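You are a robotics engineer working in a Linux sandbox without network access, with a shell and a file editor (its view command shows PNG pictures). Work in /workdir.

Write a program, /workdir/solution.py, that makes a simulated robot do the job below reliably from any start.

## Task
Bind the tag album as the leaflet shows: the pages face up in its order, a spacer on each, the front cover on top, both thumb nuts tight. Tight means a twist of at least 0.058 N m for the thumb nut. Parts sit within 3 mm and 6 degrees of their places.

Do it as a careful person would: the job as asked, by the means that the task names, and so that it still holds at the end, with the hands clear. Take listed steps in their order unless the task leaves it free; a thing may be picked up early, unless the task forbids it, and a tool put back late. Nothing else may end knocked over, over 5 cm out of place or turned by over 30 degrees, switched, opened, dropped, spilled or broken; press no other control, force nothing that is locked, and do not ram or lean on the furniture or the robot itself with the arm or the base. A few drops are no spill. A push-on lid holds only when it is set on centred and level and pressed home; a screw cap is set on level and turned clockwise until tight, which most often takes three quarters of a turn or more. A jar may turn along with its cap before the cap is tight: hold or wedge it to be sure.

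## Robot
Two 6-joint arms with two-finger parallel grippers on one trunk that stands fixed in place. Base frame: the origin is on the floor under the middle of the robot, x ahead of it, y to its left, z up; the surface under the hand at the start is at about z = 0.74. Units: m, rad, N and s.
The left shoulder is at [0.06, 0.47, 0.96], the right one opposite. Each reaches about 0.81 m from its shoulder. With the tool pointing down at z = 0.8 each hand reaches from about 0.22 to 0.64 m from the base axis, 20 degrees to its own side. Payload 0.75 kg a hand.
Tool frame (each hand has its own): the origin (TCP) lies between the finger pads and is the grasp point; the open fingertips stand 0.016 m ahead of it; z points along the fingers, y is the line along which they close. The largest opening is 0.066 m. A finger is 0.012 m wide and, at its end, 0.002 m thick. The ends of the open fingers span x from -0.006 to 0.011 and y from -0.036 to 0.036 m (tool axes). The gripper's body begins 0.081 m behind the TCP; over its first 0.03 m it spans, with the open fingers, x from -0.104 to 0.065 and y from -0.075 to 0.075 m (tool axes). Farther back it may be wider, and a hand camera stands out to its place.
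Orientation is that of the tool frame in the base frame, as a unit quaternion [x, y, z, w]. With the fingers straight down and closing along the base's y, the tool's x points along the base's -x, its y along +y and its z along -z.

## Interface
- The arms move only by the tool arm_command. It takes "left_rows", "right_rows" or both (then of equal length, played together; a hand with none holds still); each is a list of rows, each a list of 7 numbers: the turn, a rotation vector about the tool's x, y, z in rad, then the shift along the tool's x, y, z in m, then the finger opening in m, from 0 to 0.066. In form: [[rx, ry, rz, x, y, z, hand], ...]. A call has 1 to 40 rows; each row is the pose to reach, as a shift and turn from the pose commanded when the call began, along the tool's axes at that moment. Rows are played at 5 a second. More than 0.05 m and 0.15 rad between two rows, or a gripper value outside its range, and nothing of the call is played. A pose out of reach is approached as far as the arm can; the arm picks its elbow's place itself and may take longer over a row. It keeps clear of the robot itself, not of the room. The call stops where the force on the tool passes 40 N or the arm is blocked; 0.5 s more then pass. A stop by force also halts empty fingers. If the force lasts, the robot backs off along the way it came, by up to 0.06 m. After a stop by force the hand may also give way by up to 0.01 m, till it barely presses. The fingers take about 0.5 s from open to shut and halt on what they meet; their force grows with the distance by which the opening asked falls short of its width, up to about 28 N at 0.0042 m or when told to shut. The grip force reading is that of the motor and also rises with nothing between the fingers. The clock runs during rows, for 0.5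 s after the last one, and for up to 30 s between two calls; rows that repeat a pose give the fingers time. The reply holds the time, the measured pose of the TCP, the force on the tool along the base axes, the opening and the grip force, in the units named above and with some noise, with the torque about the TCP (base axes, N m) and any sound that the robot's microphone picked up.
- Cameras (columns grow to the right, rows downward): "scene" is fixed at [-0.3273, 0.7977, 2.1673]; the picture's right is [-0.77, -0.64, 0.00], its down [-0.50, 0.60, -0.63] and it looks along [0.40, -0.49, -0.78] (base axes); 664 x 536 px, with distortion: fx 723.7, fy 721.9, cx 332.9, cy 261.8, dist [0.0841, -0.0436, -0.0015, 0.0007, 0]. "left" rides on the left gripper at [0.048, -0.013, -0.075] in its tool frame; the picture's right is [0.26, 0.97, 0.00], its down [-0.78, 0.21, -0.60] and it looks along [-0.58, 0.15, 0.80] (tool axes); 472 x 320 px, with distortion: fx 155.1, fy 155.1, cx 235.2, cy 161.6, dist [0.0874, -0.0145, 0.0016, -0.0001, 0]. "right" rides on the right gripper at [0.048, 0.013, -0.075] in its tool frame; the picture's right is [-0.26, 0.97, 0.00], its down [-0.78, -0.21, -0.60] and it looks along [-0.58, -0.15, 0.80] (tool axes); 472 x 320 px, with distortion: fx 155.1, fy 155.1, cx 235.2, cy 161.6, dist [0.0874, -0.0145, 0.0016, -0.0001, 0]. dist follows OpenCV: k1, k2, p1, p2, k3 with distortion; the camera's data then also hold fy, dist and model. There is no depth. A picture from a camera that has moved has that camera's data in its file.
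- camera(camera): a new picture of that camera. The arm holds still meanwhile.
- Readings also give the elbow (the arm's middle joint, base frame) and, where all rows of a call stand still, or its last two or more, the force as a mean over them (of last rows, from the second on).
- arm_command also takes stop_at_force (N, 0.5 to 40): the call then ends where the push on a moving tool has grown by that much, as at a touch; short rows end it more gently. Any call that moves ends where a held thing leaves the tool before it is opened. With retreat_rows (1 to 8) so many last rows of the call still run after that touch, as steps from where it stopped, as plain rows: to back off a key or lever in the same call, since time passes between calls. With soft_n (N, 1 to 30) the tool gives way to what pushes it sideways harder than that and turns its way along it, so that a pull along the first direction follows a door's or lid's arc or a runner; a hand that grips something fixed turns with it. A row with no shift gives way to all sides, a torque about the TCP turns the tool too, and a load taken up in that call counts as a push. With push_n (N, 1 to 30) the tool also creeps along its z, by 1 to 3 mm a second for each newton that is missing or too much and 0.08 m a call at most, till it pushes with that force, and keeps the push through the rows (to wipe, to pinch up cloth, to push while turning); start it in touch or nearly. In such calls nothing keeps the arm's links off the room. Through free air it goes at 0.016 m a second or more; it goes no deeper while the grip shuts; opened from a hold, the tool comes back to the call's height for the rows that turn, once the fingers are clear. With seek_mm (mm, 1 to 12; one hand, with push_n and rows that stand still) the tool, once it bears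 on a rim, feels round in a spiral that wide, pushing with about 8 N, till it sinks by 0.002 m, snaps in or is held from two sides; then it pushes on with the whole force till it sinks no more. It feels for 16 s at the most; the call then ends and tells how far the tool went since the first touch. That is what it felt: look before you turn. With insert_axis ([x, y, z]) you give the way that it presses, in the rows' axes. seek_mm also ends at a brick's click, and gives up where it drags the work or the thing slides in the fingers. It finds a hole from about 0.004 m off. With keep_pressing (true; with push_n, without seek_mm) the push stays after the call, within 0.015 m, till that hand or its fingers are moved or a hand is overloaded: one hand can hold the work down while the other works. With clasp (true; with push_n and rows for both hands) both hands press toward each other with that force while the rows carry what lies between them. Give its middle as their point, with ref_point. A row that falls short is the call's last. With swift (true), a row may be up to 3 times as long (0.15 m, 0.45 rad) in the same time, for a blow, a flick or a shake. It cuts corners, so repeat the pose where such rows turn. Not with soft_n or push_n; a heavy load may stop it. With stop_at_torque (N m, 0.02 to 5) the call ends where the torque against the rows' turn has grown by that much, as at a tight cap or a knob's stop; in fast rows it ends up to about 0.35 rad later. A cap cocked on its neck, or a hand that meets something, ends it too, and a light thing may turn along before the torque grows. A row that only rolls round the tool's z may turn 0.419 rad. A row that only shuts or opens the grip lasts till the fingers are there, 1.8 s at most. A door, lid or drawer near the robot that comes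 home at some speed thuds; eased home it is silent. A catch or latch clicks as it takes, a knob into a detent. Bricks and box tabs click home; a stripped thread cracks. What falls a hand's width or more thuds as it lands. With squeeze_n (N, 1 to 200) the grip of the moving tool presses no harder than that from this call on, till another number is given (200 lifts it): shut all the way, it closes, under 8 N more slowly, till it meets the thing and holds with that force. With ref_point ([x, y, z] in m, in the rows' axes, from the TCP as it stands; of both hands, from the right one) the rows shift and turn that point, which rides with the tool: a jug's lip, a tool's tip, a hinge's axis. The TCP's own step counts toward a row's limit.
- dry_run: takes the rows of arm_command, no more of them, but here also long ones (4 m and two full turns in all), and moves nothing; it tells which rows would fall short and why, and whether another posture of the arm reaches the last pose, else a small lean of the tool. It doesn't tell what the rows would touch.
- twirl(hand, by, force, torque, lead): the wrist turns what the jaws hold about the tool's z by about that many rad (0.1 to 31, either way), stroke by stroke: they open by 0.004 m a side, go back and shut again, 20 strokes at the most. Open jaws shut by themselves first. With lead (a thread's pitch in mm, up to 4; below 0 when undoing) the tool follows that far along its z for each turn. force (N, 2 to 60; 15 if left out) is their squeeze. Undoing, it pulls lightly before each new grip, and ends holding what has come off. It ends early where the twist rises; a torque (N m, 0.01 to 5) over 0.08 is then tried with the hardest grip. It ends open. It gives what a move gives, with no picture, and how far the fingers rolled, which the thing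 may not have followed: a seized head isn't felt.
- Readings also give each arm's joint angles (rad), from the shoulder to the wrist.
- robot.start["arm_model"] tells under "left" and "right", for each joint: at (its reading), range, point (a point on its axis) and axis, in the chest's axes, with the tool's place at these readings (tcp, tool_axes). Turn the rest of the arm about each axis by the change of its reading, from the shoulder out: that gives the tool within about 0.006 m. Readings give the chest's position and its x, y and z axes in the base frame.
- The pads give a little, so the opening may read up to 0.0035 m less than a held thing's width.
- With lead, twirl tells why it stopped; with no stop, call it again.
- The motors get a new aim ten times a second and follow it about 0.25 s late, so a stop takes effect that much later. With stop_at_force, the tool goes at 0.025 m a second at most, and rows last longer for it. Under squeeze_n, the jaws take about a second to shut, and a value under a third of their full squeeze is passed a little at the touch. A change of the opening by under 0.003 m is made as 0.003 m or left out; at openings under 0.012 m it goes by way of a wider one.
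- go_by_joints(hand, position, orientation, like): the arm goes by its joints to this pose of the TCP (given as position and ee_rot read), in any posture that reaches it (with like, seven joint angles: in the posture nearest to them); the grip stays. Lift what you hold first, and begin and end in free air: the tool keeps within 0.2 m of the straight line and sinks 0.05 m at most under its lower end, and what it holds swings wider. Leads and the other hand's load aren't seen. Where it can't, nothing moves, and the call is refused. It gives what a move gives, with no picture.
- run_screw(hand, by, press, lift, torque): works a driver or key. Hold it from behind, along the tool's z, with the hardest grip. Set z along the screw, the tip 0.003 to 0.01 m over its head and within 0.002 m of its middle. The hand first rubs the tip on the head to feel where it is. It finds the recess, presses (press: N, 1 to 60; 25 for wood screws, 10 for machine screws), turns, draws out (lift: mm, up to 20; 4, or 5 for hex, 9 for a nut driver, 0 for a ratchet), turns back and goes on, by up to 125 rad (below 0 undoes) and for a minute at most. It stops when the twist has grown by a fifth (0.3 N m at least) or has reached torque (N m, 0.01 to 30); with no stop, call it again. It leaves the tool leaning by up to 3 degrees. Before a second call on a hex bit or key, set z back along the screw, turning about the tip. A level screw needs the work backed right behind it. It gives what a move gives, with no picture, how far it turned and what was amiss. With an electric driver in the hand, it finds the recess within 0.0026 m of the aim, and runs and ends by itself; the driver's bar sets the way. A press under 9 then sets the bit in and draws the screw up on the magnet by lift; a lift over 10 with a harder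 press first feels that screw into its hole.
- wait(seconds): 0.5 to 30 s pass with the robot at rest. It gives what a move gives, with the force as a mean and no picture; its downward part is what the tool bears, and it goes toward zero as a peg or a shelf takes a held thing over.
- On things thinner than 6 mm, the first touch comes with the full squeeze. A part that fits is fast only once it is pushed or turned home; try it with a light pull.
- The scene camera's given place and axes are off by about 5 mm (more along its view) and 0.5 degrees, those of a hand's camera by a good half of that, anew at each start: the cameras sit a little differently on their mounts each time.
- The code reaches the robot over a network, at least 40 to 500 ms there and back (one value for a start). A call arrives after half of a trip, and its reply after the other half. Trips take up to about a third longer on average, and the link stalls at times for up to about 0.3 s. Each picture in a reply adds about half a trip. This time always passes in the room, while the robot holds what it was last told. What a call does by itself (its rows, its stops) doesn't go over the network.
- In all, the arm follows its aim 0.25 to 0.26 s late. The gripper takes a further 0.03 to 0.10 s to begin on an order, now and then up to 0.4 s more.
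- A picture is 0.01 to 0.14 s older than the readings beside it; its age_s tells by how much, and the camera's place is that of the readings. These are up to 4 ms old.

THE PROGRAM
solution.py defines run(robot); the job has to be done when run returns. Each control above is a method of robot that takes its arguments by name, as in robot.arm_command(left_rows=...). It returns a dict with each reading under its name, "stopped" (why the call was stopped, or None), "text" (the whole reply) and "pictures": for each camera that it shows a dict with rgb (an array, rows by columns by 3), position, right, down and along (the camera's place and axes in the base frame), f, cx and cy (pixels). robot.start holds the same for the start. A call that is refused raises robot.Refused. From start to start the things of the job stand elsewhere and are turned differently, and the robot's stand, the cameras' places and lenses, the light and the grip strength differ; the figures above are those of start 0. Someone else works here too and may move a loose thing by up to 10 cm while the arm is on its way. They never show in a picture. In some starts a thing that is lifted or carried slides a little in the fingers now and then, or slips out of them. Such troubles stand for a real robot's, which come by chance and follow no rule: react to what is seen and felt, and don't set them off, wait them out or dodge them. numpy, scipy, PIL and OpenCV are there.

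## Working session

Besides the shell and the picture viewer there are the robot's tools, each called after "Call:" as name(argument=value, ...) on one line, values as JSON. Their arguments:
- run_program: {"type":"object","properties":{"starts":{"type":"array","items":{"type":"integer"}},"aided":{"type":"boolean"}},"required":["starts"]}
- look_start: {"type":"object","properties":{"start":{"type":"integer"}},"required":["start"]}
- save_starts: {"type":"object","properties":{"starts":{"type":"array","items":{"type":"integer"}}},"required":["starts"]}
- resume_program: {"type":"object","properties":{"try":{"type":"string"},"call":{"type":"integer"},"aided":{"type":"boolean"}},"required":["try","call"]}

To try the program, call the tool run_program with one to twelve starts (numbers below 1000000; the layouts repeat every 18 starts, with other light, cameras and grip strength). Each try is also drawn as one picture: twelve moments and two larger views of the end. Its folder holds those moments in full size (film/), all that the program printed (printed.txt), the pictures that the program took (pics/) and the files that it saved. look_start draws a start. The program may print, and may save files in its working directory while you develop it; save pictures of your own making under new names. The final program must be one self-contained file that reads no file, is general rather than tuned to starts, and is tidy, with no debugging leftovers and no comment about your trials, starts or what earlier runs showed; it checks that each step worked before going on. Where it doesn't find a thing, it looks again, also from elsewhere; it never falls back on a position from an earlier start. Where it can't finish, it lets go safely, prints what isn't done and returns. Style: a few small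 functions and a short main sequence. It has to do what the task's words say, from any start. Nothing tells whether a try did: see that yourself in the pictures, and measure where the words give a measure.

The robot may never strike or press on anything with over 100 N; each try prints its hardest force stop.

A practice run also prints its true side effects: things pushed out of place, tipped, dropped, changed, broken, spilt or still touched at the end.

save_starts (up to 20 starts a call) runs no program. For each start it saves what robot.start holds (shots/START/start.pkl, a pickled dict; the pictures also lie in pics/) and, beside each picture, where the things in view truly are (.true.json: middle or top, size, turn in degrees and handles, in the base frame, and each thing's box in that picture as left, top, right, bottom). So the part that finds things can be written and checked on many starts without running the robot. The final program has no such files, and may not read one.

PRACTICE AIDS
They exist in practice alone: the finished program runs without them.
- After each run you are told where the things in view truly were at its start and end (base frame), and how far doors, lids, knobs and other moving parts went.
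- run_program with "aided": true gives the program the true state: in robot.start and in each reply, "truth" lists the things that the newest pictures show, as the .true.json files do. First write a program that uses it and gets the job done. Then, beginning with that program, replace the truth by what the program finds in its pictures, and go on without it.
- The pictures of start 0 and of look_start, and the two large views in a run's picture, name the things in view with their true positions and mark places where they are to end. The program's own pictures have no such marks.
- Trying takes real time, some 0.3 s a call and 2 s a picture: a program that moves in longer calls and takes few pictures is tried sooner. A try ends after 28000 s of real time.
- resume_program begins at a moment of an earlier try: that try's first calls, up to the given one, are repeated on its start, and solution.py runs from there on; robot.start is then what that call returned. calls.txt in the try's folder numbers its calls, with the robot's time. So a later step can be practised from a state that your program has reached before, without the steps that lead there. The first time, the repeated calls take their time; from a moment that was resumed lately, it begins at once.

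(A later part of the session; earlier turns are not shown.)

View /workdir/v/a.png

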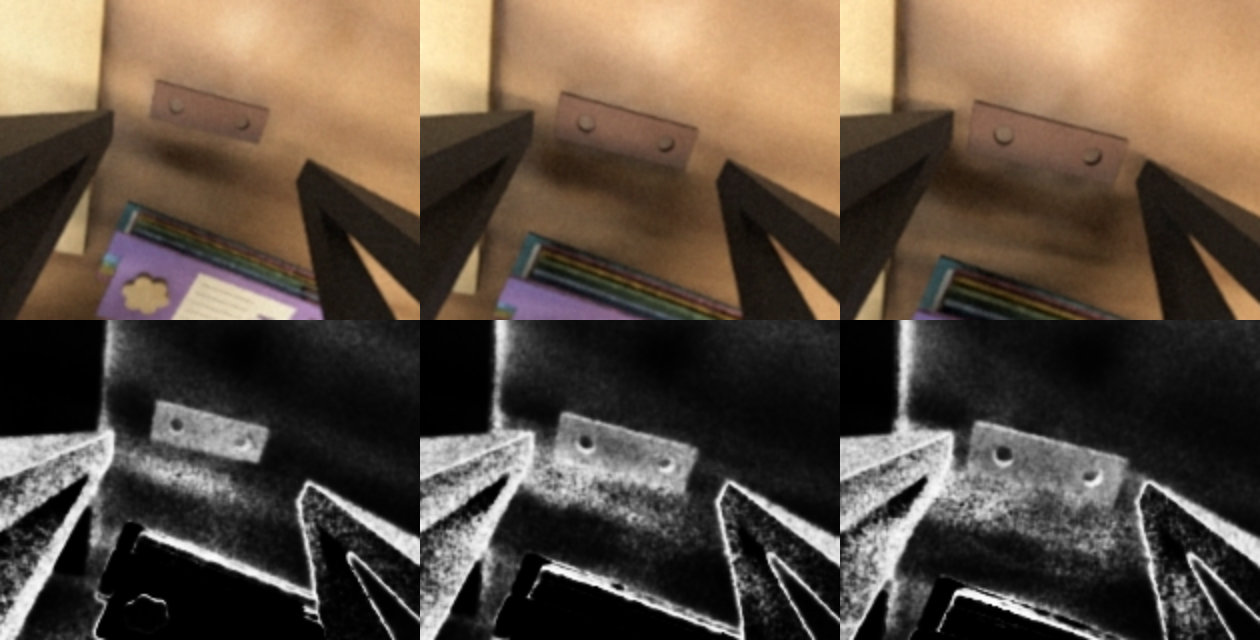

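```bash
cd /workdir; ls; cat src/c_view.py
```

```text
R.txt
__pycache__
ba.pkl
ba.py
build.py
cases.pkl
col.pkl
ctl.py
dbg.py
dev.py
ds.py
ed.py
ev.sh
ev2.sh
final.py
final_045.py
fv.py
kin.py
lib.py
main_dev.py
mk.sh
mont.py
pics
plot.py
runs
shots
solution.py
src
src_035
src_043
start0
t1.py
t1.txt
t10.py
t11.py
t12.py
t13.py
t14.py
t15.py
t16.py
t17.py
t18.py
t19.py
t2.py
t20.py
t21.py
t22.py
t23.py
t24.py
t25.py
t26.py
t27.py
t28.py
t29.py
t3.py
t30.py
t31.py
t32.py
t33.py
t34.py
t35.py
t36.py
t37.py
t38.py
t39.py
t4.py
t40.py
t41.py
t42.py
t43.py
t44.py
t45.py
t46.py
t47.py
t48.py
t49.py
t5.py
t50.py
t51.py
t52.py
t53.py
t54.py
t55.py
t56.py
t57.py
t6.py
t7.py
t8.py
t9.py
tv.sh
v
v1.py
vis0.py


# ---------------------------------------------------------------- pictures

ROUGH = np.diag([0.005, 0.005, 0.003, 0.02, 0.02, 0.06]) ** 2
REACHES = (4, 3, 2, 2), (9, 6, 4, 2, 2)  # how many pixels off an edge is sought, round by round


def fingers(opening):
    return [(FINGER + (0, opening / 2, 0)) * (1, side, 1) for side in (-1, 1)]


class View:
    """One picture of a hand's camera. Poses given to it are in the camera's frame."""

    def __init__(self, shot):
        self.shot, self.screens = shot, []
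        rgb = np.asarray(shot["rgb"], np.float32)
        self.light = (rgb / 255) ** 2.2
        light = np.log(cv2.GaussianBlur(rgb, (0, 0), 0.6) + 8)
        bright = light.mean(-1)
        lit = (bright > 4.0).astype(np.float32)
        around = cv2.blur(bright * lit + 0.005, (91, 91)) / cv2.blur(lit + 0.001, (91, 91))
        look = np.stack([light[..., 0] - light[..., 1], light[..., 2] - light[..., 1], bright - around], -1)
        scale = np.float32((0.09, 0.1, 0.3))
        odds = np.float32(list(COLOURS.values())) / scale
        odds = np.moveaxis(look / scale @ odds.T - (odds ** 2).sum(1) / 2, -1, 0)
        odds = np.exp(odds - odds.max(0))
        self.maps = dict(zip(COLOURS, odds / odds.sum(0)))
        self.maps["nut"] = self.maps["yellow"] = self.maps["yellow"] + self.maps["brass"]
        self.maps["loose nut"] = self.maps["nut"] + self.maps["teal"]  # one on a cover, real or drawn, does not stand out

    def pixels(self, points):
        depth = np.maximum(points[..., 2], 1e-3)
        x, y = points[..., 0] / depth, points[..., 1] / depth
        k1, k2, p1, p2, k3 = self.shot["dist"]
        r = np.minimum(x * x + y * y, 4.0)
        grow = 1 + r * (k1 + r * (k2 + r * k3))
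        return np.stack([self.shot["f"] * (x * grow + 2 * p1 * x * y + p2 * (r + 2 * x * x)) + self.shot["cx"],
                         self.shot["fy"] * (y * grow + p1 * (r + 2 * y * y) + 2 * p2 * x * y) + self.shot["cy"]], -1)

    def screen(self, corners):
        """Notes a convex body that hides what lies behind it."""
        if corners[:, 2].min() > 0:
            self.screens.append(ConvexHull(corners[:, :2] / corners[:, 2:]).equations)

    def shows(self, points, margin=3):
        rays = points / np.maximum(points[..., 2:], 1e-3)
        at = self.pixels(points)
        free = ((at > margin) & (at < np.array(self.light.shape[1::-1]) - margin)).all(-1)
        for sides in self.screens:
            free &= (rays @ sides.T).max(-1) > margin / self.shot["f"]
        return free

    def sample(self, image, at):
        if image.ndim == 3:
            return np.stack([self.sample(image[..., c], at) for c in range(3)], -1)
        return map_coordinates(image, (at[..., 1], at[..., 0]), order=1, mode="nearest")

    def outline(self, T, piece, sense):
        """Points on the outline of a convex piece, their pixels, and the normals that lead off the part."""
        corners = carry(T, piece)
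        rays = corners[:, :2] / np.maximum(corners[:, 2:], 1e-3)
        ring = cv2.convexHull(rays.astype(np.float32), returnPoints=False)[:, 0]
        ring = np.r_[ring, ring[0]]
        length = np.r_[0, np.cumsum(norm(np.diff(rays[ring], axis=0), axis=1))] * self.shot["f"]
        marks = np.linspace(0, length[-1], int(np.clip(length[-1] / 2.5, 8, 160)), endpoint=False)
        points = np.stack([np.interp(marks + np.c_[[-1.5, 0, 1.5]], length, piece[ring, i], period=length[-1])
                           for i in range(3)], -1)
        before, at, after = self.pixels(carry(T, points))
        along = after - before
        smooth = norm(along, axis=1) > 0.92 * (norm(at - before, axis=1) + norm(after - at, axis=1))
        normals = sense * along[:, ::-1] * (1, -1) / (norm(along, axis=1)[:, None] + 1e-9)
        points = points[1]
        if sense < 0:  # what shows through a hole is bounded by the rims opposite to its outer outline
            points[:, 2] = piece[:, 2].min() - points[:, 2]
        keep = smooth & self.shows(carry(T, points))
        return points[keep], self.pixels(carry(T, points[keep])), normals[keep]

    def edges(self, at, normals, colour, reach):
        """How far along each normal the part's colour ends, and whether there is a clear edge."""
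        steps = np.arange(-reach - 2, reach + 2.1, 0.5)
        line = at[:, None] + normals[:, None] * steps[:, None]
        aside = normals[:, None, ::-1] * (0.7, -0.7)
        light = (self.sample(self.light, line + aside) + self.sample(self.light, line - aside)) / 2
        light = light ** 0.45 if colour == "nut" else light  # its flanks are dark and its top glares
        like = self.sample(self.maps[colour], line)
        jump = norm(light[:, 5:-1] - light[:, 1:-5], axis=-1)
        inner = jump[:, 1:-1]
        contrast = inner / np.sqrt((light[:, 6:-2] + light[:, 2:-6]).mean(-1) + 1e-3)
        worth = np.sqrt(contrast) * (0.3 + np.maximum(like[:, :-8] - like[:, 8:], -0.25))
        worth *= (inner >= jump[:, :-2]) * (inner >= jump[:, 2:]) * np.exp(-0.5 * (steps[4:-4] / reach) ** 2)
        rows, best = np.arange(len(at)), worth.argmax(1)
        a, b, c = (jump[rows, best + k] for k in range(3))
        offset = steps[4:-4][best] + 0.25 * (c - a) / np.maximum(2 * b - a - c, 1e-6)
        return offset, (worth[rows, best] > 0) & (contrast[rows, best] > 0.055)

    def fit(self, T, pieces, colour, prior, spread, reaches=REACHES[0]):
        """Lays outlines on the picture's edges. Gives the pose, what the edges alone tell, and their support."""
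        for reach in reaches:
            points, at, normals = (np.concatenate(p) for p in zip(*(self.outline(T, *piece) for piece in pieces)))
            if len(points) < 8:
                return None
            offset, clear = self.edges(at, normals, colour, reach)
            J = slope(lambda d: (self.pixels(carry(T @ nudge(d), points)) * normals).sum(1), 6)[1]
            step, firm = np.zeros(6), inv(spread)
            for scale in (reach, reach / 2, reach / 4, reach / 4):
                weight = clear / (1 + ((offset - J @ step) / scale) ** 2) / 0.7 ** 2
                known, pull = J.T @ (J * weight[:, None]), J.T @ (weight * offset)
                step = np.linalg.solve(known + firm, pull + firm @ twist(inv(T) @ prior))
            T = T @ nudge(step)
        good = clear & (np.abs(offset - J @ step) < 0.9)
        self.last = (at + normals * offset[:, None], at + normals * (J @ step)[:, None], good, normals, points, T, pieces, colour, list(self.screens), {k: v for k, v in self.shot.items() if k != 'rgb'})
        return T, known, pull - known @ step, good.mean()

    def locate(self, T, thing, reach, swing, thorough=False):
        """A thing's pose close to a guess, and how well its colour and its edges bear that out."""
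        shift, score = match([(self, T)], thing.shape, thing.colour, reach, swing)
        if score < 0.25 * in_sight(self, T, thing.shape):
            return None, score, 0.0
        shifts = [shift, flat()] + [flat(x, y) for x, y in product((-0.005, 0, 0.005), repeat=2) if (x or y) and thorough]
        found, support = self.best_fit([T @ shift for shift in shifts], thing.shape, thing.colour, ROUGH)
        return found, score, support

    def best_fit(self, starts, shape, colour, spread):
        """The best supported fit from several starting poses, the likeliest first, and its support."""
        best = (None, 0.0)
        for T, reaches in ((T, reaches) for T in starts for reaches in REACHES[:1 if shape is NUT else 2]):
            found = self.fit(T, shape.pieces, colour, T, spread, reaches)
            if found and found[3] > 1.08 * best[1]:
                best = (found[0], found[3])
            if best[1] > 0.85:
                break
        return best


def in_sight(view, T, shape):
    """The share of a shape that a picture shows from close enough."""
    points = carry(T, shape.middle + (shape.body - shape.middle) * np.linspace(0.2, 1, 5)[:, None, None])
    return view.shows(points).mean() if points[..., 2].min() > 0.01 and points[..., 2].mean() < 0.33 else 0.0


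def match(sights, shape, colour, reach, swing, taken=()):
    """The shift (within reach along x and y) and turn (within swing) that best lay a shape on its colour.

    Each sight is a picture with the same unshifted pose as it lies before that camera. Taken are bodies,
    in that pose's frame, that account for the colour where they lie.
    """
    cell = max(np.max(reach) / 250, shape.radius / 50, 0.7 * MM)
    size, span = int((shape.radius + 5 * MM) / cell), (np.ones(2) * reach / cell).astype(int)
    x, y = np.meshgrid(*(np.arange(-size - n, size + n + 1) * cell for n in span))
    plane, total, weights = np.stack([x, y, 0 * x], -1), 0, 1e-6
    for view, T in sights:
        points = carry(T, plane + shape.middle - (0, 0, shape.thick / 2))
        like = view.maps[colour] - (0 if shape.label is None else 0.5 * view.maps["white"])
        weight = view.shows(points, 1) / norm(points, axis=-1) ** 4
        total, weights = total + weight * view.sample(like, view.pixels(points)), weights + weight
    like, window = (total / weights).astype(np.float32), plane[span[1]:-span[1], span[0]:-span[0]]
    for body in taken:
        corners = cv2.convexHull(((body - shape.middle)[:, :2] / cell + span + size).round().astype(np.int32))
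        cv2.fillConvexPoly(like, corners, 0)
        cv2.polylines(like, [corners], True, 0, int(0.008 / cell))
    steps = 0 if shape is NUT else int(swing * shape.radius / (2 * cell))
    best = (-np.inf,)
    for yaw in np.arange(-steps, steps + 1) * swing / max(steps, 1):
        scores = cv2.matchTemplate(like, stencil(shape, carry(flat(yaw=-yaw), window)), cv2.TM_CCORR)
        _, score, _, place = cv2.minMaxLoc(scores)
        best = max(best, (score, *(place - span) * cell, yaw))
    score, dx, dy, yaw = best
    return pose(shape.middle) @ flat(dx, dy, 0, yaw) @ pose(-shape.middle), score


def stencil(shape, points):
    """Weights that favour a shape's face and count against its label and its surroundings."""
    def beyond(box):
        return (np.abs(points + shape.middle - box.mean(0)) - np.ptp(box, axis=0) / 2)[..., :2].max(-1)

    out = norm(points, axis=-1) - shape.radius if shape is NUT else beyond(shape.body)
    against = [(out > MM) & (out < 5 * MM)] + ([] if shape.label is None else [beyond(shape.label) < 0])
    face = (out < 0) & (shape.label is None or beyond(shape.label) > 3.2 * MM)
    return (face / face.sum() - sum(a / a.sum() for a in against) / len(against)).astype(np.float32)
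```

```bash
cd /workdir; cat src/b_parts.py; cat src/e_world.py
```

```text
# ---------------------------------------------------------------- the parts

class Shape:
    """A part's frame lies on its top face between the holes, with x towards the free end."""

    def __init__(self, body, label=None, holes=True):
        self.body, self.label = body, label
        self.middle = np.r_[body.mean(0)[:2], 0]
        self.radius = norm(body[:, :2] - self.middle[:2], axis=1).max()
        self.thick = -body[:, 2].min()
        gaps = [lathe(y, (3.5, 0), (3.5, -self.thick / MM)) for y in (-17, 17) if holes] + ([] if label is None else [label])
        self.pieces = [(body, 1)] + [(gap, -1) for gap in gaps]


PAGE = Shape(block(-10, 116, 29, 2.25), block(14, 76, 23.1))
FRONT = Shape(block(-10, 125, 29, 3), block(17, 122, 26.1))
BACK = Shape(block(-10, 125, 29, 3), block(19.2, 121.1, 24.9), holes=False)
SPACER = Shape(block(-9, 9, 29, 5))
NUT = Shape(lathe(0, (6.5, 0), (9, -3), (9, -13.5)), holes=False)
POST = 0.051
BOOK = block(-13, 128, 32, 62) + (0, 0, 0.059)
FINGER = np.array([(8.8, 0, 15.7), (8.8, 1.5, 15.7), (-1.15, 0, 15.7), (-1.15, 1.5, 15.7),
                   (14.9, 0, -14), (14.9, 13.7, -14), (-11.15, 2.6, -14), (-11.15, 13.7, -14)]) * MM
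TIPS = np.array([3, 0, 15.7]) * MM
PALM = np.array(list(product(np.linspace(-104, 65, 9), np.linspace(-75, 75, 7), [-75]))) * MM

# log(red / green), log(blue / green), log brightness over the surroundings
COLOURS = {"pink": (0.33, 0.03, 0.15), "yellow": (0.15, -0.68, 0.03), "green": (-0.16, -0.24, -0.03),
           "blue": (-0.16, 0.15, 0.04), "purple": (0.20, 0.26, 0.05), "teal": (-0.33, -0.04, -0.2),
           "brown": (0.30, -0.20, -0.48), "brass": (0.30, -0.88, -0.45), "white": (0.04, -0.10, 0.3),
           "board": (0.15, -0.28, 0.15), "table": (0.26, -0.38, -0.05), "black": (0.1, -0.1, -1.6)}


def post(y, height):
    """What shows of a post above a stack of that height, in the back cover's frame."""
    return lathe(y / MM, (1.7, POST / MM), (2.5, POST / MM - 0.8), (2.5, max(height / MM, 30))), 1


# ---------------------------------------------------------------- what is known of the room

LYING = [0.03, 0.03, 0.0003, 0.002, 0.002, 0.2]
STRAYED = [0.03, 0.03, 0.006, 0.05, 0.05, 0.2]
PLAY = np.diag([0.0006, 0.0006, 0.0006, 0.01, 0.02, 0.025]) ** 2


class Thing:
    """A part. Once on the posts, it lies at a known height over its base, the back cover."""

    def __init__(self, name, shape, colour):
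        self.name, self.shape, self.colour = name, shape, colour
        self.pose, self.slot, self.base, self.height = None, None, self, 0.0

    def where(self):
        return None if self.base.pose is None else self.base.pose @ up(self.height)


class World:
    """A Kalman filter over both arms' errors and the poses of the things."""

    def __init__(self, robot, things):
        self.robot, self.things, size = robot, things, len(ERRORS)
        self.arms = [Arm(robot, side, np.zeros(size)) for side in ("left", "right")]
        self.helper, self.worker = self.arms
        self.album, self.stack, self.bare = things[0], things[:1], [-0.017, 0.017]
        self.boards, self.edge, self.leaflet = [], 0.2, 0.7
        for i, arm in enumerate(self.arms):
            arm.slot, arm.seen_from = np.arange(size) + i * size, arm.q
        for i, thing in enumerate(things):
            thing.slot = np.arange(6) + 2 * size + 6 * i
        self.forget()

    def forget(self):
        self.spread = np.diag(np.r_[ERRORS, ERRORS, np.zeros(6 * len(self.things))] ** 2)
        for thing in self.things:
            thing.pose = None

    def place(self, thing, T, doubt=LYING):
        thing.pose = T
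        self.spread[thing.slot] = self.spread[:, thing.slot] = 0
        if T is not None:
            self.loosen(thing, doubt)

    def loosen(self, thing, doubt):
        """Adds doubt in a thing's own axes. It is kept in the room's, where a turn of the whole scene stays unseen."""
        link = slope(lambda d: twist(thing.pose @ nudge(d) @ inv(thing.pose)), 6)[1] * doubt
        self.spread[np.ix_(thing.slot, thing.slot)] += link @ link.T

    def correct(self, change):
        for arm in self.arms:
            arm.errors += change[arm.slot]
        for thing in self.things:
            if thing.pose is not None:
                thing.pose = nudge(change[thing.slot]) @ thing.pose

    def loose(self):
        return [thing for thing in self.things if thing.pose is not None and thing is not self.album]

    def view(self, arm, shot=None):
        view = View(shot or self.robot.camera(camera=arm.side)["pictures"][arm.side])
        keep, local = np.exp(-0.03 - norm(arm.q - arm.seen_from) / 0.8), arm.slot[LOCAL]
        arm.errors[LOCAL] *= keep
        self.spread[local] *= keep
        self.spread[:, local] *= keep
        self.spread[local, local] += (1 - keep ** 2) * ERRORS[LOCAL] ** 2
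        arm.seen_from = arm.q
        for finger in fingers(arm.width):
            view.screen(carry(inv(arm.mount()), np.r_[finger[:4], finger[:4] + 2.2 * (finger[4:] - finger[:4])]))
        return view

    def absorb(self, view, slots, predict, start, pieces, colour, needed, play=1e-10 * np.eye(6), **options):
        """Fits outlines near their predicted pose and, given enough support, learns from the fit."""
        def linear():
            T = predict(np.zeros(len(slots)))
            H = slope(lambda d: twist(inv(T) @ predict(d)), len(slots))[1]
            return T, H, H @ self.spread[np.ix_(slots, slots)] @ H.T + play

        prior, _, spread = linear()
        found = view.fit(start, pieces, colour, prior, spread, **options)
        self.last = (found, prior, spread)
        if found is None or found[3] < needed:
            return False
        T, known, pull, _ = found
        done = np.zeros(len(self.spread))
        for _ in range(3):
            guess, H, spread = linear()
            link, damp = self.spread[:, slots] @ H.T, inv(np.eye(6) + known @ spread)
            change = link @ damp @ (pull + known @ (twist(inv(guess) @ T) + H @ done[slots]))
            self.correct(change - done)
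            done = change
        self.spread -= link @ damp @ known @ link.T
        self.spread = (self.spread + self.spread.T) / 2
        return True

    def see_fingers(self, arm, shots):
        """The open fingers' silhouette, which all pictures share, tells how the camera sits."""
        rgb = np.median([shot["rgb"] for shot in shots], 0)
        grey = rgb.mean(-1, keepdims=True)
        view = View(dict(shots[0], rgb=rgb * (grey > 0.6 * np.median(grey[:80]))))
        return self.absorb(view, arm.slot, lambda d: inv(arm.mount(arm.errors + d)), inv(arm.mount()),
                           [(finger, 1) for finger in fingers(arm.width)], "black", 0.4, reaches=(16, 12, 8, 4, 2, 2))

    def seen(self, arm, thing):
        """The thing's pose before the arm's camera, as a function of changes in the arm's errors and its pose."""
        def predict(d):
            return arm.before(arm.errors + d[:-6]) @ nudge(d[-6:]) @ thing.where()
        return np.r_[arm.slot, thing.base.slot], predict

    def see(self, arm, view, thing, reach=0.012, swing=0.12, steady=False):
        """Looks for a thing close to where it is thought to be. Unless steady, it may have been shifted."""
        T, shape = arm.before() @ thing.where(), thing.shape
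        share = in_sight(view, T, shape)
        self.last = None; self.score = (share, 0)
        if share < (0.55 if steady else 0.09):
            return False
        found, score, support = view.locate(T, thing, reach, swing, not steady)
        self.score = (share, score)
        if support < 0.55:
            return False
        if not steady:
            shift = 0.5 * MM + norm((inv(T) @ found)[:2, 3])
            self.loosen(thing.base, [shift, shift, 0, 0, 0, 0.01 + abs(heading(inv(T) @ found))])
        options = {} if thing.base is thing else {"play": PLAY}
        return self.absorb(view, *self.seen(arm, thing), found, shape.pieces, thing.colour, 0.55, **options)

    def see_album(self, arm, view, reach=0.012):
        """The top layer tells roughly where the posts are, their own outlines tell it exactly."""
        top = self.stack[-1]
        ok = self.see(arm, view, top, reach); dbg('top', self, view)
        if not ok:
            return False
        if self.bare:
            self.absorb(view, *self.seen(arm, self.album), arm.before() @ self.album.pose,
                        [post(y, top.height) for y in self.bare], "brass", 0.4, reaches=(3, 2, 2)); dbg('posts', self, view)
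        return True

    def search(self, sights, thing, levels, middle=(0.45, 0), reach=(0.22, 0.5), slack=0.015, doubt=LYING):
        """Looks for a thing in a whole area, in pictures given with the room as it lies before their cameras."""
        shape, colour = thing.shape, "loose nut" if thing.shape is NUT else thing.colour
        taken = [carry(other.where(), other.shape.body) for other in self.things
                 if other.base is not thing.base and other.where() is not None
                 and (other.colour == thing.colour or {other.colour, thing.colour} == {"nut", "yellow"})]
        taken.append(block(0, 400, 800) + (self.leaflet, 0, 0))
        self.place(thing.base, None)
        for _ in range(4):
            finds = []
            for start in (flat(*middle, level + shape.thick) @ pose(-shape.middle) for level in levels):
                shift, score = match([(view, before @ start) for view, before in sights], shape, colour, reach, np.pi,
                                     [carry(inv(start), body) for body in taken])
                finds.append((score, start @ shift))
            score, T = max(finds, key=lambda find: find[0])
            self.score = score
            if score < 0.35:
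                break
            if any(in_sight(view, before @ T, shape) > 0.45 and score + view.locate(before @ T, thing, slack, 0.2)[2] > 1.25
                   for view, before in sights):
                self.place(thing.base, T @ up(-thing.height), doubt)
                return True
            taken.append(carry(T, shape.body))
        return False
```

```bash
cd /workdir; cat src/g_grasp.py; cat src/h_bind.py; cat src/z_main.py
```

```text
# ---------------------------------------------------------------- taking and setting down

ASIDE = 0.018
AROUND = np.arange(12) * np.pi / 6


def hold_at(x, z, yaw=0.0, lean=0.0, y=0.0, pad=0.003):
    """A tool pose in a part's frame, with the middle of the fingertips at (x, y, z)."""
    return flat(x, y, z, yaw) @ pose(turn=(0, lean, 0)) @ DOWN @ pose((-pad, 0, -0.0157 - 0.005 * abs(np.sin(lean))))


def grasps(world, thing, final):
    """Tool poses in the thing's frame with the widths they close on, best first. Final ones serve to thread it."""
    shape = thing.shape
    for lean in sorted(np.arange(-4, 5) * 0.15, key=lambda lean: abs(lean - 0.35 * (final and shape is SPACER))):
        if shape is BACK:
            low = max(0.027, world.stack[-1].height + 0.003)
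            yield from ((hold_at(0, low, yaw, lean), 0.039) for yaw in (np.pi, 0) if len(world.bare) == 2)
            yield from ((hold_at(0, low, yaw, lean, y), 0.005) for yaw in AROUND for y in world.bare)
            yield from ((hold_at(0, low, yaw, lean), 0.052) for yaw in (np.pi, 0) if not world.bare)
        elif shape is NUT and not (final and lean):
            yield from ((hold_at(0, -0.0105, yaw, lean), 0.018) for yaw in AROUND)
        elif shape is SPACER:
            yield from ((hold_at(0, -0.0062, yaw, lean), 0.058) for yaw in (0, np.pi) if -0.2 - 0.3 * (not final) < lean < 0.5)
            yield from ((hold_at(0, -0.0062, yaw, lean), 0.018) for yaw in (np.pi / 2, -np.pi / 2) if not final)
        elif shape is not NUT:
            yield hold_at(0.025, -0.0035 - shape.thick, 0, lean), 0.058
            yield from [] if final else [(hold_at(0.055, -0.0035 - shape.thick, np.pi, lean), 0.058)]


def aside(tool, distance=ASIDE):
    """Shifts a tool pose far enough for its camera to see what lay under the held thing."""
    return pose(-distance * np.r_[tool[:2, 0], 0] / norm(tool[:2, 0])) @ tool


def reaches(arm, tool, heights=(0, 0.06)):
    return all(arm.plan(up(height) @ tool, 0.2) is not None for height in heights)


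def obstacles(world, thing):
    """The corners of all things but this one, the album taken as high as its posts."""
    bodies = [carry(other.pose, other.shape.body) for other in world.loose() if other is not thing]
    if thing is not world.album and world.album.pose is not None:
        bodies.append(carry(world.album.pose, BOOK))
    return bodies


def apart(points, bodies, gap):
    """Whether points stay that far from all bodies in plan, or that far above them."""
    return all((np.maximum((np.c_[points[:, :2], np.ones(len(points))] @ ConvexHull(body[:, :2]).equations.T).max(1),
                           points[:, 2] - body[:, 2].max()) > gap).all() for body in bodies)


def room_for(tool, width, bodies):
    return apart(carry(tool, np.concatenate([PALM, *fingers(min(OPEN, width + 0.02))])), bodies, 0.003)


def holds(world, thing, start, final):
    """The hands, grasps and widths with which a thing can be taken up from a pose."""
    arms, bodies = sorted(world.arms, key=lambda arm: norm(arm.points[1] - start[:3, 3])), obstacles(world, thing)
    for grasp, width in grasps(world, thing, final):
        for arm in [world.worker] if final and thing.shape is NUT else arms:
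            if reaches(arm, start @ grasp) and room_for(start @ grasp, width, bodies):
                yield arm, grasp, width


def way(world, thing, options, goal, final):
    """The first of these holds that brings a thing to a goal, with the turn by which it may end otherwise."""
    for arm, grasp, width in options:
        turns = [0, np.pi][:1 + (thing.shape is SPACER)]
        for turn in AROUND[:1 if final else None] - heading(grasp @ DOWN) if thing.shape is NUT else turns:
            end = goal @ flat(yaw=turn) @ grasp
            if reaches(arm, end) and (reaches(arm, aside(end)) if final else room_for(end, width, obstacles(world, thing))):
                return arm, grasp, width, flat(yaw=turn)
    return None


def route(world, thing, goal, final):
    """A way to the goal, or else a way to a free spot on the table from which there is one, and that spot."""
    direct = way(world, thing, holds(world, thing, thing.pose, final), goal, final)
    if direct:
        return *direct, None
    options = list(holds(world, thing, thing.pose, False))
    yaws = [0] if thing.shape is NUT else AROUND + heading(thing.pose) % AROUND[1] - np.pi
    for spot in islice(spots(world, thing, yaws, (0.42, 0.1 * np.sign(thing.pose[1, 3]), 0)), 500 * bool(options)):
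        first = way(world, thing, options, spot, False)
        if first and way(world, thing, holds(world, thing, spot, final), goal, final):
            return *first, spot
    raise Trouble(f"the {thing.name} lies out of reach")


def spots(world, thing, yaws, near):
    """Free places for a thing on the table between the boards, the nearest first."""
    bodies, corners = world.boards + obstacles(world, thing), thing.shape.body
    outline = np.linspace(corners, np.roll(corners, len(corners) // 2, 0), 5).reshape(-1, 3)
    grid = product(np.arange(0.22, 0.56, 0.01), np.arange(-0.2, 0.2, 0.01), yaws)
    for x, y, yaw in sorted(grid, key=lambda place: norm(np.subtract(place, near) * (1, 1, 0.05))):
        spot = flat(x, y, TABLE + thing.shape.thick, yaw)
        own = carry(spot, outline)
        if own[:, 0].min() > world.edge and apart(own * (1, 1, 0), bodies, 0.036):
            yield spot


def look(world, arm, thing):
    view = world.view(arm)
    if thing is world.album:
        return world.see_album(arm, view)
    found = world.see(arm, view, thing); dbg(thing.name, world, view)
    if found:
        see_others(world, arm, view, thing)
    return found


def in_hand(arm, view, thing):
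    """Measures anew how a held thing lies in the fingers, and tells whether it is there."""
    held, round_ = arm.held(), thing.shape is NUT
    slipped = lambda d: pose(TIPS) @ nudge(d) @ pose(-TIPS) @ held
    link = slope(lambda d: twist(inv(held) @ slipped(d)), 6)[1]
    doubt = link @ np.diag([0.0008, 0.001, 0.003, 0.02, 0.02 if round_ else 0.1, 0.02]) ** 2 @ link.T
    slips = [(0, 0), (0.004, 0), (-0.004, 0)] + [(0, pitch) for pitch in (0.15, -0.15, 0.3, -0.3) if not round_]
    guesses = (inv(arm.mount()) @ slipped(np.array([0, 0, z, 0, pitch, 0])) for z, pitch in slips)
    starts = (T @ shift for T in guesses for shift in (flat(), match([(view, T)], thing.shape, thing.colour, 0.012, 0.06)[0]))
    found, support = view.best_fit(chain([arm.gripped], starts), thing.shape, thing.colour, doubt)
    note('in hand', thing.name, support, None if found is None else twist(inv(arm.gripped) @ found) * 1e3); dbg('held', None, view)
    if support > 0.55:
        arm.load = found
        view.screen(carry(found, thing.shape.body))
    return support > 0.55


def close_in(world, arm, thing, grasp, heights=(0.06, 0.03, 0.013), within=0.002):
    """Brings the open fingers to a grasp in steps, looking at each. Tells whether the thing is between them."""
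    for height in heights:
        for _ in range(4):
            if arm.eased(up(height) @ thing.where() @ grasp) is None:
                return False
            arm.move(up(height) @ thing.where() @ grasp)
            if not look(world, arm, thing):
                return False
            if norm(arm.miss(thing.where(), inv(grasp))[:2]) < 0.002 + 0.1 * height:
                break
    arm.glide(thing.where(), inv(grasp), -0.6 * MM, within)
    return look(world, arm, thing) and norm(arm.miss(thing.where(), inv(grasp))[:3]) < 0.005


def take(world, arm, thing, grasp, width):
    """Grips a thing and lifts it. Tells whether it is in the hand."""
    make_way(world, arm)
    arm.grip = min(OPEN, width + 0.02)
    if not close_in(world, arm, thing, grasp):
        return False
    note('take', thing.name, arm.side, twist(inv(thing.pose @ grasp) @ arm.hand()) * 1e3)
    arm.fingers_to(0.0, 12 if thing.shape in (PAGE, FRONT) else 25)
    arm.load = arm.gripped = arm.before() @ thing.pose
    arm.taken = thing, thing.pose
    note('width', arm.width * 1e3)
    if abs(arm.width - width) < 0.005:
        arm.move(up(0.055) @ arm.hand(), pace=0.01)
        if arm.holding() and in_hand(arm, world.view(arm), thing):
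            world.place(thing, None)
            return True
        if arm.holding():
            arm.move(thing.pose @ grasp, pace=0.01)
    let_go(arm, width + 0.02)
    return False


def let_go(arm, opening=OPEN):
    arm.fingers_to(min(opening, OPEN))
    arm.load = None
    arm.move(up(0.06) @ arm.hand(), pace=0.01)


def set_down(world, arm, thing, spot):
    """Sets a held thing down. If it has left the hand on the way, it is to be sought anew."""
    rise(arm, 0.815)
    if arm.holding():
        arm.move(up(max(0.02, 0.81 - spot[2, 3])) @ spot @ inv(arm.held()))
    if arm.holding():
        in_hand(arm, world.view(arm), thing)
        arm.move(up(0.012) @ spot @ inv(arm.held()))
        arm.glide(spot, arm.held(), 0)
    note('set down', thing.name, arm.holding())
    world.place(thing, spot if arm.holding() else None)
    let_go(arm, arm.width + 0.02)


def fetch(world, thing, goal, final):
    """Gets a thing into a hand that reaches the goal with it, if need be by way of a free spot on the table."""
    for _ in range(8):
        if thing.pose is None:
            find(world, thing)
        arm, grasp, width, turn, spot = route(world, thing, goal, final)
        note('plan', thing.name, arm.side, width, twist(grasp @ DOWN)[3:], spot is not None and twist(spot))
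        if not take(world, arm, thing, grasp, width):
            find(world, thing)
        elif spot is None:
            return arm, turn
        else:
            set_down(world, arm, thing, spot @ turn)
    raise Trouble(f"the {thing.name} cannot be picked up")


# ---------------------------------------------------------------- binding

FENCE = hold_at(0.125, -0.003, -0.5, 0.42, -0.009)
STROKE = np.pi / 2
LEANS = (0, 0.15, 0.3)


def on_nut(y, turn):
    """Tool pose round a nut, turned from the middle of a stroke, where the fingers stand clear of the other post."""
    return hold_at(0, 0.043, turn - np.pi / 2, y=y, pad=MM)


def handy(world, T, lean):
    """Whether the helper has the album's free end and the worker its spine, both leaning by that much."""
    jobs = [(world.helper, FENCE), (world.helper, hold_at(0, 0.003, 0, lean))]
    jobs += [(world.worker, hold_at(0.025 + ASIDE, 0.003, 0, -lean))]
    jobs += [(world.worker, tool) for y in (-0.02, 0.02) for tool in (hold_at(0, 0.04, 0, y=y), on_nut(y, 0))]
    return heading(T) > 0 and all(reaches(arm, T @ tool) for arm, tool in jobs)


def roomy(world, T):
    """Whether the fingers that will steady an album at this pose stand clear of the boards."""
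    tips = np.concatenate([finger[:4] for finger in fingers(OPEN)])
    return apart(carry(T @ FENCE, tips) * (1, 1, 0), world.boards, 0.022)


def work_site(world):
    """The handy place that the album is most easily brought to."""
    for lean in LEANS:
        for spot in islice(spots(world, world.album, np.arange(0.7, 1.8, 0.2), (0.3, -0.02, 1.5)), 100):
            if roomy(world, spot) and all(handy(world, pose((0.005, y, 0)) @ spot, lean) for y in (-0.005, 0.005)):
                return spot
    raise Trouble("there is no room to work on the album")


def lay_out(world, leans=LEANS):
    """Brings the album to where both hands can work on it, unless they can with one of these leans."""
    album = world.album
    for _ in range(5):
        if album.pose is None:
            find(world, album)
        if any(handy(world, album.pose, lean) for lean in leans):
            return
        site = work_site(world)
        note('site', twist(site))
        arm, _ = fetch(world, album, site, False)
        set_down(world, arm, album, site)
        leans = LEANS
        if album.pose is not None and not look(world, arm, album):
            find(world, album)
    raise Trouble("the album cannot be brought within reach")


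def aim_at_posts(world, arm, thing, seat):
    """Holds a thing beside the posts and measures both in one picture. Tells whether both are there."""
    seen = True
    for _ in range(5):
        before, close = world.album.pose, seen
        height, distance, reach = (0.008, ASIDE, 0.012) if close else (0.03, 0.028, 0.025)
        aim = aside(before @ up(height) @ seat @ inv(arm.held()), distance)
        if arm.eased(aim) is None:
            return False
        if norm(arm.hand()[:2, 3] - aim[:2, 3]) > 0.03:
            arm.move(up(0.015) @ aim)
        arm.move(aim, pace=0.01)
        view = world.view(arm)
        if not in_hand(arm, view, thing):
            return False
        seen = world.see_album(arm, view, reach)
        note('album moved', seen, twist(inv(before) @ world.album.pose) * 1e3)
        settled = norm(twist(inv(aim) @ arm.hand())[:3]) + norm(twist(inv(before) @ world.album.pose)[:3]) < 0.006
        if seen == close and (settled or not seen):
            break
    return seen


def lower(world, arm, thing, goal):
    """Takes a held part from above the posts' tips down to its rest. Tells whether it got there."""
    top, doubt = world.stack[-1], 0.0025 if thing.shape in (SPACER, NUT) else 0.0012
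    tips = -carry(inv(arm.held()), TIPS)[2] - thing.shape.thick
    gap = POST - top.height - max(0.5 * MM, tips + 0.002 - SPACER.thick * (top.shape is SPACER))
    gap = 0.0065 if thing.shape is NUT else gap
    arm.move(up(0.01) @ goal @ inv(arm.held()), pace=0.01)
    for depth in np.unique(np.minimum(gap, (0.003, 0.008, 0.017))):
        held = arm.held()
        arm.glide(goal, held, depth, 1.1 * MM)
        if not in_hand(arm, world.view(arm), thing):
            return False
        note('depth', depth * 1e3, arm.miss(goal, arm.held()) * 1e3, twist(inv(held) @ arm.held()) * 1e3)
        if arm.miss(goal, arm.held())[2] > doubt - depth or norm(twist(inv(held) @ arm.held())[3:]) > 0.4:
            return False
    for depth in np.linspace(depth, gap, 1 + int(np.ceil((gap - depth) / 0.016)))[1:]:
        arm.move(up(-depth) @ goal @ inv(arm.held()), pace=0.004)
    note('low', gap * 1e3, arm.miss(goal, arm.held()) * 1e3)
    return arm.miss(goal, arm.held())[2] < 0.005 - gap


def thread(world, arm, thing, seat):
    """Puts a held part over the posts and lowers it. Tells whether it is on them."""
    for _ in range(8):
        if not aim_at_posts(world, arm, thing, seat):
            return False
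        goal = world.album.pose @ seat
        if lower(world, arm, thing, goal):
            return True
        arm.move(up(0.012 - arm.miss(goal, arm.held())[2]) @ arm.hand(), pace=0.004)
    return False


def put_on(world, thing, y, height):
    """Fetches a part and leaves it on the posts. If that fails, it goes back and the album is sought anew."""
    for _ in range(5):
        arm, turn = fetch(world, thing, world.album.pose @ pose((0, y, height)), True)
        if thread(world, arm, thing, pose((0, y, POST + thing.shape.thick)) @ turn):
            let_go(arm, 0.027 if thing.shape is NUT else OPEN)
            return arm
        note('NOT THREADED', thing.name)
        set_down(world, arm, *arm.taken)
        find(world, world.album)
        lay_out(world)
    raise Trouble(f"the {thing.name} does not go on")


def inspect(world, arm):
    """Looks at the album from where the hand is, and if need be from over its spine. Tells whether it is as expected."""
    for x, z in ((None, None), (0.03, 0.1), (0.05, 0.075)):
        tool = arm.hand() if x is None else world.album.pose @ hold_at(x, z)
        if arm.plan(tool) is not None:
            arm.move(tool)
            if look(world, arm, world.album):
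                return True
    return False


def add_layer(world, thing):
    album = world.album
    for _ in range(3):
        lay_out(world)
        height = world.stack[-1].height + thing.shape.thick
        arm = put_on(world, thing, 0, height)
        thing.base, thing.height = album, height
        world.stack.append(thing)
        if inspect(world, arm):
            return
        note('NOT SEATED', thing.name)
        thing.base, thing.height = world.stack.pop(), 0.0
    raise Trouble(f"the {thing.name} does not lie on the stack")


# ---------------------------------------------------------------- the nuts

TIGHT = 0.08  # the 0.058 N m asked for and a margin


def fence(world, arm):
    """Stands a finger on the table beside the album's free end, so that the album cannot turn along with a nut."""
    album = world.album
    make_way(world, arm)
    arm.grip = OPEN
    arm.move(album.pose @ hold_at(0.075, 0.075, -0.5, 0.25))
    if not look(world, arm, album):
        return False
    for height in (0.06, 0.014):
        arm.move(up(height) @ album.pose @ FENCE)
    arm.glide(album.pose, inv(FENCE), MM)
    arm.relax()
    note('fence', arm.miss(album.pose, inv(FENCE)) * 1e3)
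    return arm.miss(album.pose, inv(FENCE))[2] < BOARD - TABLE + 0.004


def roll(arm, angle, step, shift=(0, 0, 0), pause=0, **options):
    angles = np.r_[np.zeros(pause), np.linspace(0, angle, 2 + int(abs(angle) / step))]
    return arm.command([(0, 0, a, *shift) for a in angles], **options)


def on_flats(arm):
    return 0.0145 < arm.width < 0.02


def resists(arm, angle):
    """Turns the nut between the fingers. Tells whether its twist, counted from standstill, stops them."""
    stopped = roll(arm, angle, 0.14, pause=3, stop_at_torque=TIGHT)
    return "torque" in (stopped or "") and on_flats(arm)


def screw_down(world, y, stroke):
    """Turns a nut stroke by stroke. Gives the number of strokes if it has become tight."""
    arm, start = world.worker, world.album.pose @ on_nut(y, stroke / 2)
    for count in range(1, 45):
        back = twist(inv(arm.hand()) @ start)
        roll(arm, back[5], 0.4, 0.4 * back[:3])
        arm.fingers_to(0.0, 200)
        note('stroke', count, back[:3] * 1e3, arm.width * 1e3)
        if count == 1 and MM < arm.width < 0.007:
            world.bare.insert(0, y)
        tight = on_flats(arm) and resists(arm, stroke) and resists(arm, 0.3)
        lost = not on_flats(arm)
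        arm.fingers_to(0.027); probe(arm, count, tight or lost or stroke < 1)
        if tight or lost:
            return None if lost else count
    return None


def tighten(world, y, stroke):
    """One hand keeps the album from turning while the other screws down the nut on a post."""
    album, helper, worker, count = world.album, world.helper, world.worker, None
    if not inspect(world, worker):
        find(world, album)
        lay_out(world)
    if fence(world, helper):
        worker.grip = 0.027
        if close_in(world, worker, album, on_nut(y, -stroke / 2), (0.06, 0.022)):
            worker.relax()
            count = screw_down(world, y, stroke)
        rise(worker, 0.86)
        helper.move(pose(carry(flat(yaw=heading(album.pose)), np.array([0.02, -0.008, 0.02]))) @ helper.hand())
    park(helper)
    note('tighten', y, count)
    return count


def fasten(world, nut):
    y = world.bare[0]
    for _ in range(5):
        if y in world.bare:
            put_on(world, nut, y, POST + 0.007)
            world.bare.remove(y)
        if tighten(world, y, STROKE):
            return
    raise Trouble("a thumb nut is not tight")


def even_up(world):
    """Each nut presses the stack away from under the other, so they take turns till one is tight at once."""
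    y = -0.017
    for _ in range(8):
        count = tighten(world, y, STROKE / 2)
        if count == 1:
            return
        y = -y if count else y
    raise Trouble("the thumb nuts do not stay tight")


def withdraw(world):
    """Puts back whatever is still held and takes both hands clear."""
    for arm in world.arms:
        with suppress(Trouble, world.robot.Refused):
            if arm.load is not None:
                set_down(world, arm, *arm.taken)
            arm.fingers_to(OPEN)
            park(arm)


def run(robot):
    world = World(robot, parts())
    try:
        survey(world)
        lay_out(world, LEANS[:1])
        for thing in world.things[1:]:
            (fasten if thing.shape is NUT else add_layer)(world, thing)
        even_up(world)
    except (Trouble, robot.Refused) as trouble:
        missing = [thing.name for thing in world.things if thing not in world.stack and thing.shape is not NUT]
        print(f"Stopped: {trouble}. Not done: {', '.join(missing + ['tightening the thumb nuts'])}.")
    withdraw(world)
```

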